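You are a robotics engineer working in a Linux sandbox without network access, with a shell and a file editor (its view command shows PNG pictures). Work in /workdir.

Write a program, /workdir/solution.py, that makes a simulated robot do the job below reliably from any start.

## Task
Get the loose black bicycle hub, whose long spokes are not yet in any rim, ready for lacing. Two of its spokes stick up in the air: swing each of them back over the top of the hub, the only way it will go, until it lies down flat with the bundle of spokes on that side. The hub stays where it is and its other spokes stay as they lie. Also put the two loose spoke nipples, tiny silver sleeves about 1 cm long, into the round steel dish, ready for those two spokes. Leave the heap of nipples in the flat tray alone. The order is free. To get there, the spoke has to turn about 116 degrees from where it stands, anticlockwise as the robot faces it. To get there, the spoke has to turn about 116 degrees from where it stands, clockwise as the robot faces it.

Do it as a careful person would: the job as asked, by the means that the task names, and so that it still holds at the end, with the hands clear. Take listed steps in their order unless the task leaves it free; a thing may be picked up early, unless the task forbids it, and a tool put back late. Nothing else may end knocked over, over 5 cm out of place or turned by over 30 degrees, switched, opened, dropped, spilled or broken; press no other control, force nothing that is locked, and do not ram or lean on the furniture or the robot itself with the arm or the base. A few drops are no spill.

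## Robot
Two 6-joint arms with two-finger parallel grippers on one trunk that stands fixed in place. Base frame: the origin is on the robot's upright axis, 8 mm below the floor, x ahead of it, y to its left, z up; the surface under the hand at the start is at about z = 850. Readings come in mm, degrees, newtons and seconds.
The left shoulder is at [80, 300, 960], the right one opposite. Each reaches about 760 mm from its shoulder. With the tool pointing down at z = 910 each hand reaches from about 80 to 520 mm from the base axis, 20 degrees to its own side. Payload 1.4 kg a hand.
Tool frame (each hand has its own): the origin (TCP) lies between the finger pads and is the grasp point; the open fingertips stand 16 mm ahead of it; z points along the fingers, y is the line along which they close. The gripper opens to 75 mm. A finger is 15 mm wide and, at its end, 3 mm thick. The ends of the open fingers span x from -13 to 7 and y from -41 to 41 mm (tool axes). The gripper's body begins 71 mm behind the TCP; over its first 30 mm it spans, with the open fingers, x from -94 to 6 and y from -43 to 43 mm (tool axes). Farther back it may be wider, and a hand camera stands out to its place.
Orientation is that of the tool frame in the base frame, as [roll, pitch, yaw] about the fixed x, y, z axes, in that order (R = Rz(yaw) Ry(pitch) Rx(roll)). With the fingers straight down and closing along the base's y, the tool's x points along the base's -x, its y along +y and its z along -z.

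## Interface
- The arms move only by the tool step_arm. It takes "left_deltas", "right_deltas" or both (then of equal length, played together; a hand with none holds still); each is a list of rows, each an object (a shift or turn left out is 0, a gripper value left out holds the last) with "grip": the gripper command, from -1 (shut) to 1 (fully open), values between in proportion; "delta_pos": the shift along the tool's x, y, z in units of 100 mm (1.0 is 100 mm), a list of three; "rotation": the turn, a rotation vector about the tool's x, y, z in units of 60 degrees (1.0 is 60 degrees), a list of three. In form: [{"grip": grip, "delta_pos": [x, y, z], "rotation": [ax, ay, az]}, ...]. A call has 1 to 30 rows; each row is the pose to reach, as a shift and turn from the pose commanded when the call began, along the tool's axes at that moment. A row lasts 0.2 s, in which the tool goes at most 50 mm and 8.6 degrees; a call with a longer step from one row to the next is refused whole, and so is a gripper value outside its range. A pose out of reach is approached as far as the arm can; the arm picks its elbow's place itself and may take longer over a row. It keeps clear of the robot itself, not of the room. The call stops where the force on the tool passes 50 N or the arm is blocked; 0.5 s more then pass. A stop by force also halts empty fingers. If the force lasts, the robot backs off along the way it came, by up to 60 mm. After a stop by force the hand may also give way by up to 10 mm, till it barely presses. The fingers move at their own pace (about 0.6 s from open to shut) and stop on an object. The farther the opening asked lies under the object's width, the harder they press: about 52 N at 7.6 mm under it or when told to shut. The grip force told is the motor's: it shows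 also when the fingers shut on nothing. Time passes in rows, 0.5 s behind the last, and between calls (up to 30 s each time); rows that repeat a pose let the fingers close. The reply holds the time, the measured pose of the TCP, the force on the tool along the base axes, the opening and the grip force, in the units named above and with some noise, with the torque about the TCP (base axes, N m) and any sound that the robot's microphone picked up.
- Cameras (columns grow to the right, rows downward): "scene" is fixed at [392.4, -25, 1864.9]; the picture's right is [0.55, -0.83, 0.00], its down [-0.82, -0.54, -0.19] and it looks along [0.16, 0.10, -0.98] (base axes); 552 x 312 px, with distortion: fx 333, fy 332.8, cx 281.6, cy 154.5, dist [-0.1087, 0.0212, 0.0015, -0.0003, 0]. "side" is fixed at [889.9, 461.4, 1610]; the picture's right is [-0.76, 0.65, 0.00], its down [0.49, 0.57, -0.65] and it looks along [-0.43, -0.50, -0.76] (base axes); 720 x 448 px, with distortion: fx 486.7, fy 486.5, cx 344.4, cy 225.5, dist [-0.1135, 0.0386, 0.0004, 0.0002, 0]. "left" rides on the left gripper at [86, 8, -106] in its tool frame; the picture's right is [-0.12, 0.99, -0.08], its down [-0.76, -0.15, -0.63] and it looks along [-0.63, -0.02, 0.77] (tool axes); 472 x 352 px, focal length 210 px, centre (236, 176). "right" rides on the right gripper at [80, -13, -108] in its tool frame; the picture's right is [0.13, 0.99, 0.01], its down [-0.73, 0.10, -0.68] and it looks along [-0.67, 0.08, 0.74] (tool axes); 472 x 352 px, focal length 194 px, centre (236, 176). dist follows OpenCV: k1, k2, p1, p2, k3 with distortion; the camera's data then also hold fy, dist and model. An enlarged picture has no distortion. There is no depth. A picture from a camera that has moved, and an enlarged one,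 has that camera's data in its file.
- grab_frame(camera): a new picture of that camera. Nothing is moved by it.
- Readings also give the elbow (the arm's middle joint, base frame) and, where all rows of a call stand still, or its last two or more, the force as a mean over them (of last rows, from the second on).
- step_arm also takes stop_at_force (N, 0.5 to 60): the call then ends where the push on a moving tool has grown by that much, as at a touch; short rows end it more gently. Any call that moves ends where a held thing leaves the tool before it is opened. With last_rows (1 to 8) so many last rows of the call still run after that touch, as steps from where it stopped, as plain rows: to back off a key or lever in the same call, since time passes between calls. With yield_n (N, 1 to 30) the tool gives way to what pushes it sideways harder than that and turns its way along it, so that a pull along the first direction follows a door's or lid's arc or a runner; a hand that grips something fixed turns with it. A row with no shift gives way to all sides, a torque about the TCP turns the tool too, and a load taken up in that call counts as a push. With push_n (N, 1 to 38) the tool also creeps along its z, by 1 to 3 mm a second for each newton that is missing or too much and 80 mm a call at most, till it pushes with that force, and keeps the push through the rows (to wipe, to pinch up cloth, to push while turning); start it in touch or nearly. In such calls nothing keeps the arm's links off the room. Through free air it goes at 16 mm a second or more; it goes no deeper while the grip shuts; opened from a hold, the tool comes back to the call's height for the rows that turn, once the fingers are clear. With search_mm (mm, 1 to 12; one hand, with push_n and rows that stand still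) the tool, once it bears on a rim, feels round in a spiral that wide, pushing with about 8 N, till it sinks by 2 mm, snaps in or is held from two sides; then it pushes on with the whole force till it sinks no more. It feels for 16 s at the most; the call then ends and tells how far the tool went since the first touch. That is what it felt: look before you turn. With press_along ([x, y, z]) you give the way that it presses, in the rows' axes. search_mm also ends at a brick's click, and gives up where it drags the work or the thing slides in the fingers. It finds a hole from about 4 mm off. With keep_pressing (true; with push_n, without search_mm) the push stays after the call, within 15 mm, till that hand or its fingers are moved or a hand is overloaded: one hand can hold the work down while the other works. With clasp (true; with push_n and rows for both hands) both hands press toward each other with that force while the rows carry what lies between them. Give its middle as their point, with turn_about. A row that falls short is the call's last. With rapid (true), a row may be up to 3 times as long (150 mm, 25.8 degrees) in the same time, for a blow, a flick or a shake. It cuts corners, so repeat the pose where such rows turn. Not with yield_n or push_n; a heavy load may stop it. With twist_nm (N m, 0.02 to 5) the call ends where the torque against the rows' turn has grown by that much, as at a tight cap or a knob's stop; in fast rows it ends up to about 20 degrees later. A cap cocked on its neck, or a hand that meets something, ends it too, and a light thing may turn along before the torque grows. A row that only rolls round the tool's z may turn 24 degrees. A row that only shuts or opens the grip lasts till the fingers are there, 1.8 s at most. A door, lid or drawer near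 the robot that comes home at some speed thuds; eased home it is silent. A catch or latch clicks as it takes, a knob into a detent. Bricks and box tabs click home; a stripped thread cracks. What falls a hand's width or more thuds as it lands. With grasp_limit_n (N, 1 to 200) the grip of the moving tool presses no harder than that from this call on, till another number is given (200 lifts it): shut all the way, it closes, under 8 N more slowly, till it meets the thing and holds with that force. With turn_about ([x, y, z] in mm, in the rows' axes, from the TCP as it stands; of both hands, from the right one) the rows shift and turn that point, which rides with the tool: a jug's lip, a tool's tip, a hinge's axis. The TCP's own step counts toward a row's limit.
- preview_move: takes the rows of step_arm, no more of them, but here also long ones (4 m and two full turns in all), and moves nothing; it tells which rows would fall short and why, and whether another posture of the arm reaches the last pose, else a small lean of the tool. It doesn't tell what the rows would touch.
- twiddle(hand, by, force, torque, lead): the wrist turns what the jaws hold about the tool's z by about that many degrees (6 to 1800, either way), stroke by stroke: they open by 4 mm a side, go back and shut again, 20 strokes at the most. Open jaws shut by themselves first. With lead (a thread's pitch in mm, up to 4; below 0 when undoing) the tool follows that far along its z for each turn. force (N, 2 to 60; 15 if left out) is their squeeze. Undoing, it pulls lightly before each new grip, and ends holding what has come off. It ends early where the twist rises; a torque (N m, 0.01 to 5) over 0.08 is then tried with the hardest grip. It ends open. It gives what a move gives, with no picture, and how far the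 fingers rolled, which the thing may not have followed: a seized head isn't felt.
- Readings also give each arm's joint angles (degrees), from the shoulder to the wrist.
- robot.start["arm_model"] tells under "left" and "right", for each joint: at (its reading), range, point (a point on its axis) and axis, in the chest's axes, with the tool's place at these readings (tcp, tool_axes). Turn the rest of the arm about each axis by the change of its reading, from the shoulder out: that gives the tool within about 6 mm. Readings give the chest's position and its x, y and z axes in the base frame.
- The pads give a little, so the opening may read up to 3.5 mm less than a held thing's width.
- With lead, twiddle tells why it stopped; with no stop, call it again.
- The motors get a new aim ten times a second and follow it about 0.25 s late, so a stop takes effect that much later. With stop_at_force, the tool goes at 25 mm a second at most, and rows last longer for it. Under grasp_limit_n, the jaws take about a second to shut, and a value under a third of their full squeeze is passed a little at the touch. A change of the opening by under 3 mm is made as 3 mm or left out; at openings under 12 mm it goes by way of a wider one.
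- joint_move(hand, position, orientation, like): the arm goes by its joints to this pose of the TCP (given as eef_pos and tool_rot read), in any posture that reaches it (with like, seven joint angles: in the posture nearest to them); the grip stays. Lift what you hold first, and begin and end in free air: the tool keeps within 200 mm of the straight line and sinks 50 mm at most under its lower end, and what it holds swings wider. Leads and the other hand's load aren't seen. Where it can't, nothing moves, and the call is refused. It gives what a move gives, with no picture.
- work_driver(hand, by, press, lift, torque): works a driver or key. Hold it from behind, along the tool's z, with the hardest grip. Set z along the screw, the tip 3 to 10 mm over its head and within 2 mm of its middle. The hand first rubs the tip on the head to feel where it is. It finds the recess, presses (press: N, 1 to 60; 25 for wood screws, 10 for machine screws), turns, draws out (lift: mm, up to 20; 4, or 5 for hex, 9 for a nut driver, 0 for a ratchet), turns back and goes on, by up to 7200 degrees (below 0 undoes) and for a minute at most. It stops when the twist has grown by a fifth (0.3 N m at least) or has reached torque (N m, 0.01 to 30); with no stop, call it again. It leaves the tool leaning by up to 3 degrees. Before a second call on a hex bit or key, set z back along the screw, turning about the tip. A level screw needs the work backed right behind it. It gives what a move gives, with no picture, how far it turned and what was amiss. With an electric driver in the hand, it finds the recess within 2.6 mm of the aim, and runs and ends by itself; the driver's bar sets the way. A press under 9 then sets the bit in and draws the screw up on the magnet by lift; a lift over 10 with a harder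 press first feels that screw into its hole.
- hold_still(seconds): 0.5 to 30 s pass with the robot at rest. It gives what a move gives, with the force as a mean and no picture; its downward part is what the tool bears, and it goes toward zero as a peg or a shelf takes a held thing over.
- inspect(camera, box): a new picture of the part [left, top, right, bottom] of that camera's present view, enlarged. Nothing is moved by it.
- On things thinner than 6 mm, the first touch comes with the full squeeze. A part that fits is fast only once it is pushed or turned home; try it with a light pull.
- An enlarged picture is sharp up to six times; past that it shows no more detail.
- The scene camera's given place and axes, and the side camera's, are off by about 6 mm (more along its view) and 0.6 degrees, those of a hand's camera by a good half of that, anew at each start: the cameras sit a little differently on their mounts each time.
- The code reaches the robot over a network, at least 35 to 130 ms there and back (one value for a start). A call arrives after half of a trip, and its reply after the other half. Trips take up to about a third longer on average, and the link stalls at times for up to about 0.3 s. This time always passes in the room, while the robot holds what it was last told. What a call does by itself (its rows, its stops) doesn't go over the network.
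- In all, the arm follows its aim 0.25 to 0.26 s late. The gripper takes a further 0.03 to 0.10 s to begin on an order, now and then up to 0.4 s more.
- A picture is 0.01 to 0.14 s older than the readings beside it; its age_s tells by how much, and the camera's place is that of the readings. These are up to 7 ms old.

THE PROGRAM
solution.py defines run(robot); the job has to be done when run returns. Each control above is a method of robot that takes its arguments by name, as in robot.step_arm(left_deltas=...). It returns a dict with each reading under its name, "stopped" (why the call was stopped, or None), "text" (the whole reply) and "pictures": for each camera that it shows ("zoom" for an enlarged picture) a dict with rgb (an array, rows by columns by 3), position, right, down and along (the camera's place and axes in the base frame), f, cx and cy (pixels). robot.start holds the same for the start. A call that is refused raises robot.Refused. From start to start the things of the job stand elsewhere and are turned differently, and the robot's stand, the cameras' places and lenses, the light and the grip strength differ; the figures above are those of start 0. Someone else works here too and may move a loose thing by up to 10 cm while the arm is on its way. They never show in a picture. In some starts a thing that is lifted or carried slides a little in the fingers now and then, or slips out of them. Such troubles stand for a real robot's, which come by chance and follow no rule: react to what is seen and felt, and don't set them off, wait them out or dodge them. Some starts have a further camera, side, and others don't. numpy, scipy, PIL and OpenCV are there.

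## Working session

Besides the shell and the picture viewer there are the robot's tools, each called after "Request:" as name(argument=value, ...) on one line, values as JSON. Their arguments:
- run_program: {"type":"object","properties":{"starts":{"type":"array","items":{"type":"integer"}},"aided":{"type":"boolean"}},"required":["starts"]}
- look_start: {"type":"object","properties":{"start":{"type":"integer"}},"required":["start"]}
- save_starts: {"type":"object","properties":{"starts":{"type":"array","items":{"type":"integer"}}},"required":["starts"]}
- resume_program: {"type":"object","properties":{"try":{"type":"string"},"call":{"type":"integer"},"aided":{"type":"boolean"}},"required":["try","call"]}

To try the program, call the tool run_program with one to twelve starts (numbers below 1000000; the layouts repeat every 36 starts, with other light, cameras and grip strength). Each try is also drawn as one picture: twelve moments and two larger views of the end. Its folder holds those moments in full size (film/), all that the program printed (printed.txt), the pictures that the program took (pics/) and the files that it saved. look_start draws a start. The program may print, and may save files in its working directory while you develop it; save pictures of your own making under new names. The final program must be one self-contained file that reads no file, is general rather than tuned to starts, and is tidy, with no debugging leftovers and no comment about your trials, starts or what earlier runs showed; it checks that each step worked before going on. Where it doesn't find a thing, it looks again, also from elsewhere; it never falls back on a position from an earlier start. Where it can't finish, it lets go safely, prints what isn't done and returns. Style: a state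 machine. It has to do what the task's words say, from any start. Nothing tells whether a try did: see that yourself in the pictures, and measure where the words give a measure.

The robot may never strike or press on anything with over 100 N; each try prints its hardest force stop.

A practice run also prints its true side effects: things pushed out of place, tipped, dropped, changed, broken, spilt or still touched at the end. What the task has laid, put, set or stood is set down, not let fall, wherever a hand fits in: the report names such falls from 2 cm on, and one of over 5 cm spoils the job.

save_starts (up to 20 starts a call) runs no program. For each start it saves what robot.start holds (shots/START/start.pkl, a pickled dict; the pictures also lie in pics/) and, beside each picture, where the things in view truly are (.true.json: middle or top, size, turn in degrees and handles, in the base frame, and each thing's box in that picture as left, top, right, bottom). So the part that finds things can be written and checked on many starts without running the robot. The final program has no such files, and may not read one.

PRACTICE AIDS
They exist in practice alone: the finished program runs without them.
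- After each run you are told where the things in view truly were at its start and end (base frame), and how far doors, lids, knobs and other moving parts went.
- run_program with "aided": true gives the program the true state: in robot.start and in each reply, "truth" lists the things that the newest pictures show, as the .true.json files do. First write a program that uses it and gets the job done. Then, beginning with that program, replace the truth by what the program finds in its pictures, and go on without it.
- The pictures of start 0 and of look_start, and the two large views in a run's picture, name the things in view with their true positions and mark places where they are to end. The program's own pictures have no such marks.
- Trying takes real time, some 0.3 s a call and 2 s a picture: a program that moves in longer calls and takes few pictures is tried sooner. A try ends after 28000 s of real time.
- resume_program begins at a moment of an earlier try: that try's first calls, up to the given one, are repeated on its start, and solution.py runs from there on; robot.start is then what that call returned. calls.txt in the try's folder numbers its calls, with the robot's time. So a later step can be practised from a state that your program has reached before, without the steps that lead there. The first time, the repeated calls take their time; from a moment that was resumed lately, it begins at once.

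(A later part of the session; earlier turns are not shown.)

```bash
cd /workdir; mkdir -p v; cat > mont.py <<'E'
import sys,pickle,numpy as np,cv2
def mont(ims,cols,path,scale=1):
    h=max(i.shape[0] for i in ims);w=max(i.shape[1] for i in ims)
    rows=(len(ims)+cols-1)//cols
    o=np.zeros((rows*h,cols*w,3),np.uint8)
    for k,i in enumerate(ims):
        o[k//cols*h:k//cols*h+i.shape[0],k%cols*w:k%cols*w+i.shape[1]]=i
    if scale!=1:o=cv2.resize(o,None,fx=scale,fy=scale,interpolation=cv2.INTER_AREA if scale<1 else cv2.INTER_CUBIC)
    cv2.imwrite(path,o[...,::-1])
E
python3 -c "
from mont import *
import json
for a in (0,12,24):
  ims=[]
  for s in range(a,a+12):
    d=pickle.load(open(f'shots/{s}/start.pkl','rb'))
    i=d['pictures']['scene']['rgb'].copy(); cv2.putText(i,str(s),(5,25),0,0.9,(255,255,0),2); ims.append(i)
  mont(ims,3,f'v/sc{a}.png')
for s in range(40):
    d=pickle.load(open(f'shots/{s}/start.pkl','rb'))
    th={}
    for c in d['pictures']:
        for t in json.load(open(f'shots/{s}/pics/000_{c}.true.json'))['things']:
            th[(t['name'],tuple(t.get('centre',t.get('top',[]))))]=t
    p=d['pictures']['scene']
    print(s,list(d['pictures']),p['position'],p['along'],p['rgb'].shape,p['f'],d['left_eef_pos'],d['right_eef_pos'])
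    for k,t in th.items():
        if t['name']!='spoke': print('    ',k,t.get('size'),t.get('yaw'),t.get('tilt'),t.get('foot_top_z'))
        elif t['centre'][2]>930: print('    ',k,t['axis'],t['pivot'],t['now'],t['shut_open'])
"
```

```text
0 ['scene', 'right', 'left', 'side'] [ 392.4  -25.  1864.9] [ 0.1572  0.104  -0.9821] (312, 552, 3) 333.0 [397.3, 300.8, 884.5] [395.8, -302.3, 884.4]
     ('spoke', (748.0, 11.0, 1011.0)) [-1.0, 0.05, 0.0] [756.0, 64.0, 876.0] -131.8 [-132.0, 132.0]
     ('spoke', (703.0, 97.0, 1003.0)) [-1.0, 0.05, 0.0] [694.0, 20.0, 880.0] 131.8 [-132.0, 132.0]
     ('spoke nipple', (525.0, -56.0, 853.0)) [6.0, 6.0, 13.0] -93.0 82 [849.0, 857.0]
     ('steel parts dish', (465.0, 55.0, 875.0)) [169.0, 165.0, 49.0] 72.0 0 [850.0, 899.0]
     ('rear axle nut', (420.0, -620.0, 855.0)) [18.0, 16.0, 10.0] -74.0 0 [850.0, 860.0]
1 ['scene', 'right', 'left', 'side'] [ 465.  -679.4 1155.2] [-0.0696  0.9463 -0.3156] (312, 552, 3) 410.3 [307.7, 124.3, 994.9] [247.4, -111.7, 1023.2]
     ('steel parts dish', (387.0, 6.0, 762.0)) [132.0, 129.0, 39.0] -99.0 0 [742.0, 781.0]
     ('spoked rear hub', (624.0, 17.0, 772.0)) [54.0, 52.0, 170.0] -93.0 90 [746.0, 798.0]
2 ['scene', 'right', 'left', 'side'] [ 471.9 -251.2 1752.6] [-0.1054  0.3556 -0.9287] (312, 552, 3) 407.5 [318.6, 231.2, 973.4] [291.0, -412.6, 971.1]
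     ('steel parts dish', (328.0, 179.0, 741.0)) [134.0, 130.0, 37.0] 97.0 0 [722.0, 760.0]
     ('rear axle nut', (296.0, -588.0, 726.0)) [16.0, 14.0, 8.0] -62.0 0 [722.0, 731.0]
     ('front axle nut', (390.0, -571.0, 726.0)) [14.0, 12.0, 8.0] -83.0 0 [722.0, 731.0]
     ('spoke key', (459.0, -550.0, 726.0)) [37.0, 37.0, 8.0] -78.0 0 [722.0, 731.0]
3 ['scene', 'right', 'left', 'side'] [ 244.   172.  1793.2] [ 0.3242 -0.2316 -0.9172] (312, 552, 3) 324.2 [398.7, 297.1, 885.8] [393.4, -300.6, 884.1]
     ('spoke', (723.0, -43.0, 1003.0)) [-1.0, -0.07, 0.0] [724.0, 10.0, 870.0] -131.8 [-132.0, 132.0]
     ('spoke', (668.0, 35.0, 996.0)) [-1.0, -0.07, 0.0] [669.0, -41.0, 874.0] 131.8 [-132.0, 132.0]
     ('spoke nipple', (512.0, -138.0, 847.0)) [6.0, 6.0, 13.0] -86.0 82 [843.0, 851.0]
     ('steel parts dish', (451.0, 1.0, 868.0)) [166.0, 162.0, 47.0] -73.0 0 [844.0, 891.0]
     ('tiny yellow leaf', (625.0, 499.0, 845.0)) [9.0, 12.0, 2.0] -117.0 0 [844.0, 846.0]
4 ['scene', 'right', 'left', 'side'] [ 669.3  -33.5 1731. ] [-0.2814 -0.0545 -0.958 ] (312, 552, 3) 399.5 [289.4, 163.8, 983.2] [280.9, -433.7, 1006.1]
     ('steel parts dish', (339.0, 72.0, 751.0)) [139.0, 136.0, 38.0] 96.0 0 [732.0, 770.0]
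     ('rear axle nut', (393.0, -593.0, 736.0)) [16.0, 14.0, 8.0] -99.0 0 [732.0, 740.0]
     ('front axle nut', (466.0, -629.0, 736.0)) [14.0, 12.0, 8.0] -123.0 0 [732.0, 740.0]
     ('spoked rear hub', (598.0, 72.0, 762.0)) [53.0, 52.0, 168.0] -84.0 90 [736.0, 788.0]
5 ['scene', 'right', 'left', 'side'] [ 915.6 -636.7 1180.9] [-0.4816  0.8599 -0.169 ] (312, 552, 3) 415.7 [397.0, 302.1, 885.7] [397.3, -302.5, 884.3]
     ('spoke', (682.0, 7.0, 999.0)) [-1.0, 0.07, 0.0] [691.0, 60.0, 866.0] -131.8 [-132.0, 132.0]
     ('spoke', (639.0, 93.0, 992.0)) [-1.0, 0.07, 0.0] [629.0, 17.0, 870.0] 131.8 [-132.0, 132.0]
     ('steel parts dish', (379.0, 153.0, 864.0)) [154.0, 150.0, 47.0] -108.0 0 [840.0, 887.0]
     ('reflector bag', (616.0, -486.0, 873.0)) [204.0, 116.0, 58.0] -94.0 0 [844.0, 902.0]
6 ['scene', 'right', 'left', 'side'] [ 487.7  109.4 1772.7] [-0.0802 -0.227  -0.9706] (312, 552, 3) 285.7 [246.7, 116.6, 1026.6] [276.6, -441.3, 1003.1]
     ('steel parts dish', (357.0, 145.0, 772.0)) [138.0, 135.0, 42.0] -92.0 0 [751.0, 793.0]
     ('spoke nipple', (464.0, 163.0, 753.0)) [6.0, 6.0, 11.0] -96.0 82 [750.0, 757.0]
     ('rear axle nut', (321.0, -570.0, 755.0)) [16.0, 14.0, 9.0] -47.0 0 [751.0, 760.0]
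     ('front axle nut', (330.0, -632.0, 755.0)) [14.0, 13.0, 9.0] -143.0 0 [751.0, 760.0]
     ('spoke key', (411.0, -617.0, 755.0)) [38.0, 38.0, 9.0] -86.0 0 [751.0, 760.0]
     ('reflector bag', (556.0, -453.0, 781.0)) [182.0, 103.0, 52.0] -96.0 0 [755.0, 806.0]
     ('spanner', (334.0, -705.0, 755.0)) [187.0, 33.0, 10.0] -14.0 1 [749.0, 761.0]
     ('sponge', (265.0, -814.0, 767.0)) None None None None
7 ['scene', 'right', 'left', 'side'] [ 698.7 -576.3 1144.2] [-0.4606  0.8332 -0.306 ] (312, 552, 3) 406.0 [286.1, 174.0, 991.8] [257.9, -88.3, 992.0]
     ('steel parts dish', (295.0, 57.0, 759.0)) [149.0, 145.0, 43.0] -97.0 0 [738.0, 781.0]
8 ['scene', 'right', 'left', 'side'] [ 564.1  177.5 1627.2] [-0.1836 -0.1934 -0.9638] (312, 552, 3) 346.4 [290.3, 166.9, 1001.6] [264.1, -71.0, 975.5]
     ('steel parts dish', (388.0, 82.0, 744.0)) [131.0, 127.0, 36.0] -154.0 0 [725.0, 762.0]
9 ['scene', 'right', 'left', 'side'] [ 826.8  573.2 1055.4] [-0.6107 -0.7702 -0.1839] (312, 552, 3) 385.5 [299.7, 143.5, 1020.0] [250.6, -109.0, 1032.1]
     ('steel parts dish', (385.0, 14.0, 755.0)) [140.0, 136.0, 38.0] -15.0 0 [737.0, 774.0]
     ('spoke nipple', (408.0, 114.0, 739.0)) [6.0, 6.0, 11.0] -94.0 82 [735.0, 743.0]
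10 ['scene', 'right', 'left', 'side'] [ 628.5 -258.9 1957.8] [-0.1617  0.2794 -0.9465] (312, 552, 3) 415.7 [296.9, 152.3, 986.1] [307.9, -130.0, 986.3]
     ('steel parts dish', (365.0, 7.0, 754.0)) [144.0, 140.0, 41.0] -169.0 0 [733.0, 774.0]
11 ['scene', 'right', 'left', 'side'] [ 296.7 -210.1 1805.8] [ 0.2292  0.2881 -0.9298] (312, 552, 3) 362.3 [396.2, 302.7, 886.7] [396.6, -297.8, 874.4]
     ('spoke', (712.0, -32.0, 1006.0)) [-1.0, 0.02, 0.0] [718.0, 21.0, 872.0] -131.8 [-132.0, 132.0]
     ('spoke', (664.0, 51.0, 999.0)) [-1.0, 0.02, 0.0] [658.0, -24.0, 876.0] 131.8 [-132.0, 132.0]
     ('spoke nipple', (493.0, -107.0, 849.0)) [6.0, 6.0, 13.0] -91.0 82 [845.0, 853.0]
     ('steel parts dish', (463.0, 38.0, 868.0)) [169.0, 165.0, 44.0] 75.0 0 [846.0, 890.0]
12 ['scene', 'right', 'left', 'side'] [ 659.7  -77.4 2022.8] [-0.1529  0.17   -0.9735] (312, 552, 3) 391.6 [299.8, 149.4, 1015.2] [252.5, -99.4, 1015.7]
     ('steel parts dish', (350.0, 62.0, 780.0)) [142.0, 138.0, 43.0] 83.0 0 [759.0, 802.0]
13 ['scene', 'right', 'left', 'side'] [ 676.9 -615.1 1058.8] [-0.3346  0.9273 -0.1675] (312, 552, 3) 396.6 [314.8, 239.2, 1031.4] [259.1, -85.6, 1021.0]
     ('steel parts dish', (389.0, 83.0, 768.0)) [146.0, 143.0, 43.0] -75.0 0 [747.0, 790.0]
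     ('spoke nipple', (473.0, 189.0, 749.0)) [6.0, 6.0, 11.0] -89.0 82 [746.0, 753.0]
14 ['scene', 'right', 'left', 'side'] [ 720.9  -62.2 1613.5] [-0.2803  0.0912 -0.9556] (312, 552, 3) 407.5 [259.4, 76.7, 987.5] [310.4, -125.0, 985.6]
     ('spoke nipple', (459.0, -135.0, 736.0)) [6.0, 6.0, 11.0] -96.0 82 [733.0, 740.0]
     ('steel parts dish', (447.0, -42.0, 754.0)) [145.0, 142.0, 40.0] -12.0 0 [734.0, 774.0]
     ('spoked rear hub', (636.0, -36.0, 764.0)) [53.0, 52.0, 168.0] -96.0 90 [738.0, 790.0]
15 ['scene', 'right', 'left', 'side'] [ 346.9 -171.4 1830.5] [ 0.1538  0.2088 -0.9658] (312, 552, 3) 346.3 [396.4, 300.6, 885.3] [397.1, -297.7, 883.8]
     ('spoke', (688.0, -72.0, 1010.0)) [-1.0, 0.07, 0.0] [697.0, -19.0, 876.0] -131.8 [-132.0, 132.0]
     ('spoke', (645.0, 15.0, 1003.0)) [-1.0, 0.07, 0.0] [635.0, -61.0, 880.0] 131.8 [-132.0, 132.0]
     ('spoke nipple', (464.0, -135.0, 853.0)) [6.0, 6.0, 13.0] -94.0 82 [849.0, 857.0]
     ('steel parts dish', (474.0, -22.0, 872.0)) [152.0, 148.0, 43.0] 96.0 0 [850.0, 893.0]
     ('spoke nipple', (494.0, 123.0, 853.0)) [6.0, 6.0, 13.0] -94.0 82 [849.0, 857.0]
16 ['scene', 'right', 'left', 'side'] [ 360.6 -189.7 1803.8] [ 0.0454  0.2348 -0.971 ] (312, 552, 3) 304.7 [396.9, 303.2, 885.6] [397.9, -302.8, 884.5]
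     ('spoke', (613.0, 64.0, 966.0)) [-1.0, -0.03, 0.0] [617.0, 115.0, 837.0] -131.8 [-132.0, 132.0]
     ('spoke', (564.0, 142.0, 959.0)) [-1.0, -0.03, 0.0] [561.0, 69.0, 842.0] 131.8 [-132.0, 132.0]
     ('spoke nipple', (404.0, -17.0, 815.0)) [6.0, 6.0, 12.0] -88.0 82 [811.0, 819.0]
     ('steel parts dish', (317.0, 125.0, 834.0)) [160.0, 156.0, 44.0] 173.0 0 [813.0, 856.0]
     ('spoke nipple', (407.0, 231.0, 815.0)) [6.0, 6.0, 12.0] -88.0 82 [811.0, 819.0]
17 ['scene', 'right', 'left', 'side'] [ 588.2  229.1 1773.2] [-0.2713 -0.1411 -0.9521] (312, 552, 3) 407.5 [278.9, 426.1, 1002.8] [305.9, -302.7, 1002.3]
     ('steel parts dish', (230.0, 229.0, 768.0)) [151.0, 148.0, 42.0] -120.0 0 [748.0, 789.0]
     ('spoke nipple', (232.0, 364.0, 750.0)) [6.0, 6.0, 12.0] -48.0 82 [746.0, 754.0]
     ('spoked rear hub', (425.0, 389.0, 778.0)) [55.0, 54.0, 173.0] -48.0 90 [751.0, 805.0]
18 ['scene', 'right', 'left', 'side'] [ 496.2   58.5 1669. ] [-0.0776  0.0437 -0.996 ] (312, 552, 3) 378.6 [285.2, 174.4, 1019.7] [259.6, -86.4, 1014.0]
     ('steel parts dish', (433.0, 86.0, 751.0)) [145.0, 141.0, 41.0] -164.0 0 [731.0, 772.0]
19 ['scene', 'right', 'left', 'side'] [ 2.3290e+02 -1.0000e+00  1.7568e+03] [ 0.3519  0.0022 -0.936 ] (312, 552, 3) 323.2 [397.4, 303.4, 884.9] [397.4, -303.0, 883.6]
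     ('spoke', (700.0, 11.0, 961.0)) [-1.0, -0.01, 0.0] [705.0, 63.0, 832.0] -131.8 [-132.0, 132.0]
     ('spoke', (652.0, 91.0, 954.0)) [-1.0, -0.01, 0.0] [648.0, 17.0, 836.0] 131.8 [-132.0, 132.0]
     ('spoke nipple', (488.0, -66.0, 809.0)) [6.0, 6.0, 13.0] -90.0 82 [805.0, 813.0]
     ('steel parts dish', (402.0, 70.0, 830.0)) [146.0, 142.0, 46.0] 68.0 0 [807.0, 853.0]
20 ['scene', 'right', 'left', 'side'] [ 476.9  204.8 1637.2] [-0.0569 -0.3244 -0.9442] (312, 552, 3) 399.5 [261.7, 78.4, 994.7] [292.3, -158.4, 1024.2]
     ('steel parts dish', (409.0, -54.0, 759.0)) [137.0, 133.0, 37.0] -8.0 0 [740.0, 778.0]
21 ['scene', 'right', 'left', 'side'] [ 672.7   -5.4 1632.1] [-0.3737  0.1035 -0.9217] (312, 552, 3) 403.3 [300.2, 142.8, 1007.6] [258.3, -89.8, 1006.9]
     ('spoke nipple', (401.0, -94.0, 754.0)) [6.0, 6.0, 12.0] -91.0 82 [750.0, 758.0]
     ('steel parts dish', (389.0, 29.0, 774.0)) [138.0, 134.0, 44.0] 2.0 0 [752.0, 795.0]
22 ['scene', 'right', 'left', 'side'] [1045.2 -457.6 1202.4] [-0.7727  0.5909 -0.232 ] (312, 552, 3) 403.5 [398.5, 297.5, 885.8] [396.7, -301.9, 884.1]
     ('spoke', (652.0, 38.0, 979.0)) [-1.0, -0.07, 0.0] [654.0, 90.0, 849.0] -131.8 [-132.0, 132.0]
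     ('spoke', (599.0, 115.0, 972.0)) [-1.0, -0.07, 0.0] [599.0, 41.0, 853.0] 131.8 [-132.0, 132.0]
     ('spoke nipple', (445.0, -52.0, 827.0)) [6.0, 6.0, 13.0] -86.0 82 [823.0, 831.0]
     ('steel parts dish', (379.0, 58.0, 848.0)) [149.0, 145.0, 47.0] -20.0 0 [824.0, 872.0]
     ('spoke nipple', (438.0, 199.0, 827.0)) [6.0, 6.0, 13.0] -86.0 82 [823.0, 831.0]
23 ['scene', 'right', 'left', 'side'] [ 508.2  136.8 1831.3] [-0.0067 -0.1607 -0.987 ] (312, 552, 3) 399.5 [397.5, 299.8, 885.7] [398.4, -301.5, 884.5]
     ('spoke', (718.0, -29.0, 993.0)) [-0.99, -0.12, 0.0] [717.0, 24.0, 860.0] -131.8 [-132.0, 132.0]
     ('spoke', (660.0, 47.0, 985.0)) [-0.99, -0.12, 0.0] [664.0, -29.0, 865.0] 131.8 [-132.0, 132.0]
     ('steel parts dish', (450.0, -29.0, 858.0)) [160.0, 156.0, 46.0] 98.0 0 [835.0, 881.0]
     ('spoke nipple', (493.0, 124.0, 837.0)) [6.0, 6.0, 13.0] -83.0 82 [833.0, 842.0]
24 ['scene', 'right', 'left', 'side'] [ 964.7 -553.5 1354.7] [-0.5849  0.675  -0.4497] (312, 552, 3) 417.7 [396.8, 301.9, 885.4] [398.0, -300.0, 884.3]
     ('spoke', (699.0, -68.0, 1005.0)) [-1.0, 0.08, 0.0] [708.0, -15.0, 870.0] -131.8 [-132.0, 132.0]
     ('spoke', (656.0, 19.0, 997.0)) [-1.0, 0.08, 0.0] [645.0, -57.0, 875.0] 131.8 [-132.0, 132.0]
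     ('spoke nipple', (475.0, -130.0, 847.0)) [6.0, 6.0, 13.0] -94.0 82 [843.0, 851.0]
     ('steel parts dish', (433.0, 27.0, 867.0)) [159.0, 155.0, 44.0] -78.0 0 [845.0, 889.0]
     ('spoke nipple', (505.0, 127.0, 847.0)) [6.0, 6.0, 13.0] -94.0 82 [843.0, 851.0]
25 ['scene', 'right', 'left', 'side'] [ 437.2  114.7 1669.2] [-0.0506 -0.0555 -0.9972] (312, 552, 3) 306.9 [316.4, 235.1, 988.0] [265.0, -66.4, 988.4]
     ('spoke nipple', (418.0, -39.0, 738.0)) [6.0, 6.0, 11.0] -89.0 82 [735.0, 742.0]
     ('steel parts dish', (383.0, 94.0, 756.0)) [144.0, 141.0, 41.0] -164.0 0 [736.0, 777.0]
26 ['scene', 'right', 'left', 'side'] [ 623.2  122.7 1627. ] [-0.3096 -0.1755 -0.9345] (312, 552, 3) 357.9 [291.4, 158.6, 994.0] [305.5, -131.0, 993.5]
     ('spoke nipple', (374.0, -87.0, 742.0)) [6.0, 6.0, 11.0] -94.0 82 [738.0, 745.0]
     ('steel parts dish', (356.0, 28.0, 758.0)) [147.0, 143.0, 38.0] -18.0 0 [739.0, 778.0]
27 ['scene', 'right', 'left', 'side'] [ 759.8 -630.5 1051.5] [-0.5181  0.8388 -0.1671] (312, 552, 3) 386.5 [254.8, 99.6, 1028.1] [290.9, -160.1, 988.5]
     ('steel parts dish', (368.0, -33.0, 757.0)) [151.0, 147.0, 42.0] 170.0 0 [736.0, 777.0]
28 ['scene', 'right', 'left', 'side'] [1070.7 -492.2 1242. ] [-0.7392  0.6124 -0.2802] (312, 552, 3) 383.7 [398.1, 301.6, 884.8] [397.0, -300.7, 883.9]
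     ('spoke', (703.0, -43.0, 996.0)) [-1.0, 0.07, 0.0] [712.0, 10.0, 862.0] -131.8 [-132.0, 132.0]
     ('spoke', (660.0, 43.0, 988.0)) [-1.0, 0.07, 0.0] [650.0, -33.0, 866.0] 131.8 [-132.0, 132.0]
     ('spoke nipple', (480.0, -106.0, 839.0)) [6.0, 6.0, 13.0] -94.0 82 [835.0, 843.0]
     ('steel parts dish', (387.0, 57.0, 858.0)) [162.0, 158.0, 43.0] -3.0 0 [836.0, 879.0]
     ('spoke nipple', (509.0, 150.0, 839.0)) [6.0, 6.0, 13.0] -94.0 82 [835.0, 843.0]
29 ['scene', 'right', 'left', 'side'] [ 458.2  292.7 1766. ] [-0.0667 -0.3964 -0.9156] (312, 552, 3) 399.5 [397.1, 302.8, 885.1] [397.4, -299.6, 884.3]
     ('spoke', (614.0, -100.0, 992.0)) [-1.0, 0.08, 0.0] [623.0, -47.0, 859.0] -131.8 [-132.0, 132.0]
     ('spoke', (571.0, -14.0, 985.0)) [-1.0, 0.08, 0.0] [560.0, -89.0, 864.0] 131.8 [-132.0, 132.0]
     ('spoke nipple', (391.0, -160.0, 836.0)) [6.0, 6.0, 13.0] -95.0 82 [832.0, 840.0]
     ('steel parts dish', (320.0, 107.0, 855.0)) [161.0, 157.0, 42.0] 177.0 0 [834.0, 875.0]
     ('spoke nipple', (422.0, 94.0, 836.0)) [6.0, 6.0, 13.0] -95.0 82 [832.0, 840.0]
30 ['scene', 'right', 'left', 'side'] [ 437.1  -13.3 1688.5] [-0.0098  0.1524 -0.9883] (312, 552, 3) 415.7 [329.0, 218.1, 1008.4] [263.7, -71.2, 1006.7]
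     ('spoke nipple', (390.0, -58.0, 754.0)) [6.0, 6.0, 12.0] -90.0 82 [750.0, 758.0]
     ('steel parts dish', (311.0, 94.0, 771.0)) [155.0, 152.0, 39.0] 167.0 0 [752.0, 791.0]
31 ['scene', 'right', 'left', 'side'] [ 291.6 -157.8 1801.3] [ 0.2537  0.2303 -0.9395] (312, 552, 3) 317.2 [397.5, 302.7, 885.9] [398.2, -302.6, 884.7]
     ('spoke', (750.0, -6.0, 992.0)) [-1.0, 0.04, 0.0] [757.0, 47.0, 859.0] -131.8 [-132.0, 132.0]
     ('spoke', (704.0, 78.0, 985.0)) [-1.0, 0.04, 0.0] [696.0, 3.0, 863.0] 131.8 [-132.0, 132.0]
     ('spoke nipple', (529.0, -76.0, 836.0)) [6.0, 6.0, 13.0] -92.0 82 [832.0, 840.0]
     ('steel parts dish', (437.0, 51.0, 857.0)) [172.0, 167.0, 47.0] 74.0 0 [833.0, 881.0]
     ('spoke nipple', (550.0, 181.0, 836.0)) [6.0, 6.0, 13.0] -92.0 82 [832.0, 840.0]
32 ['scene', 'right', 'left', 'side'] [ 383.2   71.3 1827.7] [ 0.0874 -0.0479 -0.995 ] (312, 552, 3) 331.9 [398.8, 297.0, 885.1] [396.9, -297.6, 884.1]
     ('spoke', (660.0, -9.0, 993.0)) [-1.0, 0.05, 0.0] [668.0, 44.0, 859.0] -131.8 [-132.0, 132.0]
     ('spoke', (616.0, 77.0, 985.0)) [-1.0, 0.05, 0.0] [606.0, 1.0, 863.0] 131.8 [-132.0, 132.0]
     ('spoke nipple', (438.0, -75.0, 836.0)) [6.0, 6.0, 13.0] -93.0 82 [832.0, 840.0]
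     ('steel parts dish', (346.0, 140.0, 855.0)) [172.0, 168.0, 44.0] 73.0 0 [833.0, 877.0]
33 ['scene', 'right', 'left', 'side'] [ 228.7  128.6 1795.8] [ 0.2485 -0.1271 -0.9603] (312, 552, 3) 309.3 [393.5, 300.6, 890.9] [397.1, -300.5, 884.5]
     ('spoke', (632.0, 1.0, 991.0)) [-1.0, 0.03, 0.0] [638.0, 54.0, 857.0] -131.8 [-132.0, 132.0]
     ('spoke', (585.0, 85.0, 983.0)) [-1.0, 0.03, 0.0] [578.0, 9.0, 861.0] 131.8 [-132.0, 132.0]
     ('spoke nipple', (411.0, -73.0, 833.0)) [6.0, 6.0, 13.0] -91.0 82 [829.0, 838.0]
     ('steel parts dish', (325.0, 87.0, 855.0)) [153.0, 149.0, 49.0] -67.0 0 [831.0, 879.0]
     ('spoke nipple', (428.0, 185.0, 833.0)) [6.0, 6.0, 13.0] -91.0 82 [829.0, 838.0]
34 ['scene', 'right', 'left', 'side'] [ 271.3    3.5 1826.8] [ 0.1858  0.0066 -0.9826] (312, 552, 3) 341.7 [397.0, 300.7, 884.5] [396.8, -297.8, 874.7]
     ('spoke', (617.0, 58.0, 981.0)) [-1.0, -0.07, 0.0] [618.0, 111.0, 849.0] -131.8 [-132.0, 132.0]
     ('spoke', (563.0, 136.0, 974.0)) [-1.0, -0.07, 0.0] [563.0, 61.0, 853.0] 131.8 [-132.0, 132.0]
     ('steel parts dish', (381.0, 73.0, 846.0)) [159.0, 155.0, 45.0] 95.0 0 [824.0, 869.0]
     ('spoke nipple', (399.0, 220.0, 826.0)) [6.0, 6.0, 13.0] -86.0 82 [822.0, 830.0]
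35 ['scene', 'right', 'left', 'side'] [ 613.4 -344.7 1756.1] [-0.2235  0.3805 -0.8973] (312, 552, 3) 399.5 [250.8, 105.8, 1018.0] [264.9, -456.7, 1016.1]
     ('steel parts dish', (374.0, 27.0, 781.0)) [143.0, 139.0, 41.0] 179.0 0 [761.0, 802.0]
     ('rear axle nut', (235.0, -654.0, 765.0)) [17.0, 14.0, 9.0] -44.0 0 [761.0, 770.0]
     ('spoke key', (377.0, -658.0, 765.0)) [39.0, 39.0, 9.0] -86.0 0 [761.0, 770.0]
     ('front axle nut', (269.0, -691.0, 765.0)) [15.0, 13.0, 9.0] -53.0 0 [761.0, 770.0]
     ('reflector bag', (525.0, -493.0, 791.0)) [184.0, 105.0, 52.0] -96.0 0 [765.0, 817.0]
     ('spanner', (299.0, -747.0, 765.0)) [189.0, 33.0, 10.0] -14.0 1 [759.0, 771.0]
36 ['scene', 'right', 'left', 'side'] [1008.1 -630.  1223.8] [-0.6031  0.7686 -0.2132] (312, 552, 3) 415.7 [397.5, 298.9, 884.4] [395.9, -298.4, 884.0]
     ('spoke', (748.0, 11.0, 1011.0)) [-1.0, 0.05, 0.0] [756.0, 64.0, 876.0] -131.8 [-132.0, 132.0]
     ('spoke', (703.0, 97.0, 1003.0)) [-1.0, 0.05, 0.0] [694.0, 21.0, 880.0] 131.8 [-132.0, 132.0]
     ('spoke nipple', (525.0, -56.0, 853.0)) [6.0, 6.0, 13.0] -93.0 82 [849.0, 857.0]
     ('steel parts dish', (465.0, 55.0, 875.0)) [169.0, 165.0, 49.0] 72.0 0 [850.0, 899.0]
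     ('spoke nipple', (550.0, 202.0, 853.0)) [6.0, 6.0, 13.0] -93.0 82 [849.0, 857.0]
     ('rear axle nut', (420.0, -620.0, 855.0)) [18.0, 16.0, 10.0] -74.0 0 [850.0, 860.0]
37 ['scene', 'right', 'left', 'side'] [ 739.4 -627.  1144. ] [-0.4158  0.8594 -0.2975] (312, 552, 3) 419.8 [298.1, 146.8, 1022.6] [301.7, -136.4, 994.1]
     ('steel parts dish', (387.0, 6.0, 762.0)) [132.0, 129.0, 39.0] -99.0 0 [742.0, 781.0]
     ('spoke nipple', (473.0, 135.0, 745.0)) [6.0, 6.0, 11.0] -93.0 82 [741.0, 748.0]
38 ['scene', 'right', 'left', 'side'] [ 356.3   29.  1765.5] [-0.0212 -0.067  -0.9975] (312, 552, 3) 268.5 [328.0, 260.3, 1012.4] [291.5, -412.5, 972.0]
     ('steel parts dish', (328.0, 179.0, 741.0)) [134.0, 130.0, 37.0] 97.0 0 [722.0, 760.0]
     ('rear axle nut', (296.0, -588.0, 726.0)) [16.0, 14.0, 8.0] -62.0 0 [722.0, 731.0]
     ('front axle nut', (390.0, -571.0, 726.0)) [14.0, 12.0, 8.0] -83.0 0 [722.0, 731.0]
     ('spoke key', (459.0, -550.0, 726.0)) [37.0, 37.0, 8.0] -78.0 0 [722.0, 731.0]
     ('spanner', (409.0, -625.0, 726.0)) [182.0, 32.0, 9.0] -7.0 1 [720.0, 732.0]
     ('reflector bag', (578.0, -373.0, 751.0)) [178.0, 101.0, 50.0] -88.0 0 [726.0, 776.0]
39 ['scene', 'right', 'left', 'side'] [1054.3 -498.9 1306.6] [-0.697   0.6068 -0.382 ] (312, 552, 3) 377.0 [398.8, 301.8, 885.9] [392.9, -297.0, 884.0]
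     ('spoke', (723.0, -43.0, 1003.0)) [-1.0, -0.07, 0.0] [724.0, 10.0, 870.0] -131.8 [-132.0, 132.0]
     ('spoke', (668.0, 35.0, 996.0)) [-1.0, -0.07, 0.0] [669.0, -41.0, 874.0] 131.8 [-132.0, 132.0]
     ('steel parts dish', (451.0, 1.0, 868.0)) [166.0, 162.0, 47.0] -73.0 0 [844.0, 891.0]
     ('spoke nipple', (503.0, 119.0, 847.0)) [6.0, 6.0, 13.0] -86.0 82 [843.0, 851.0]
```

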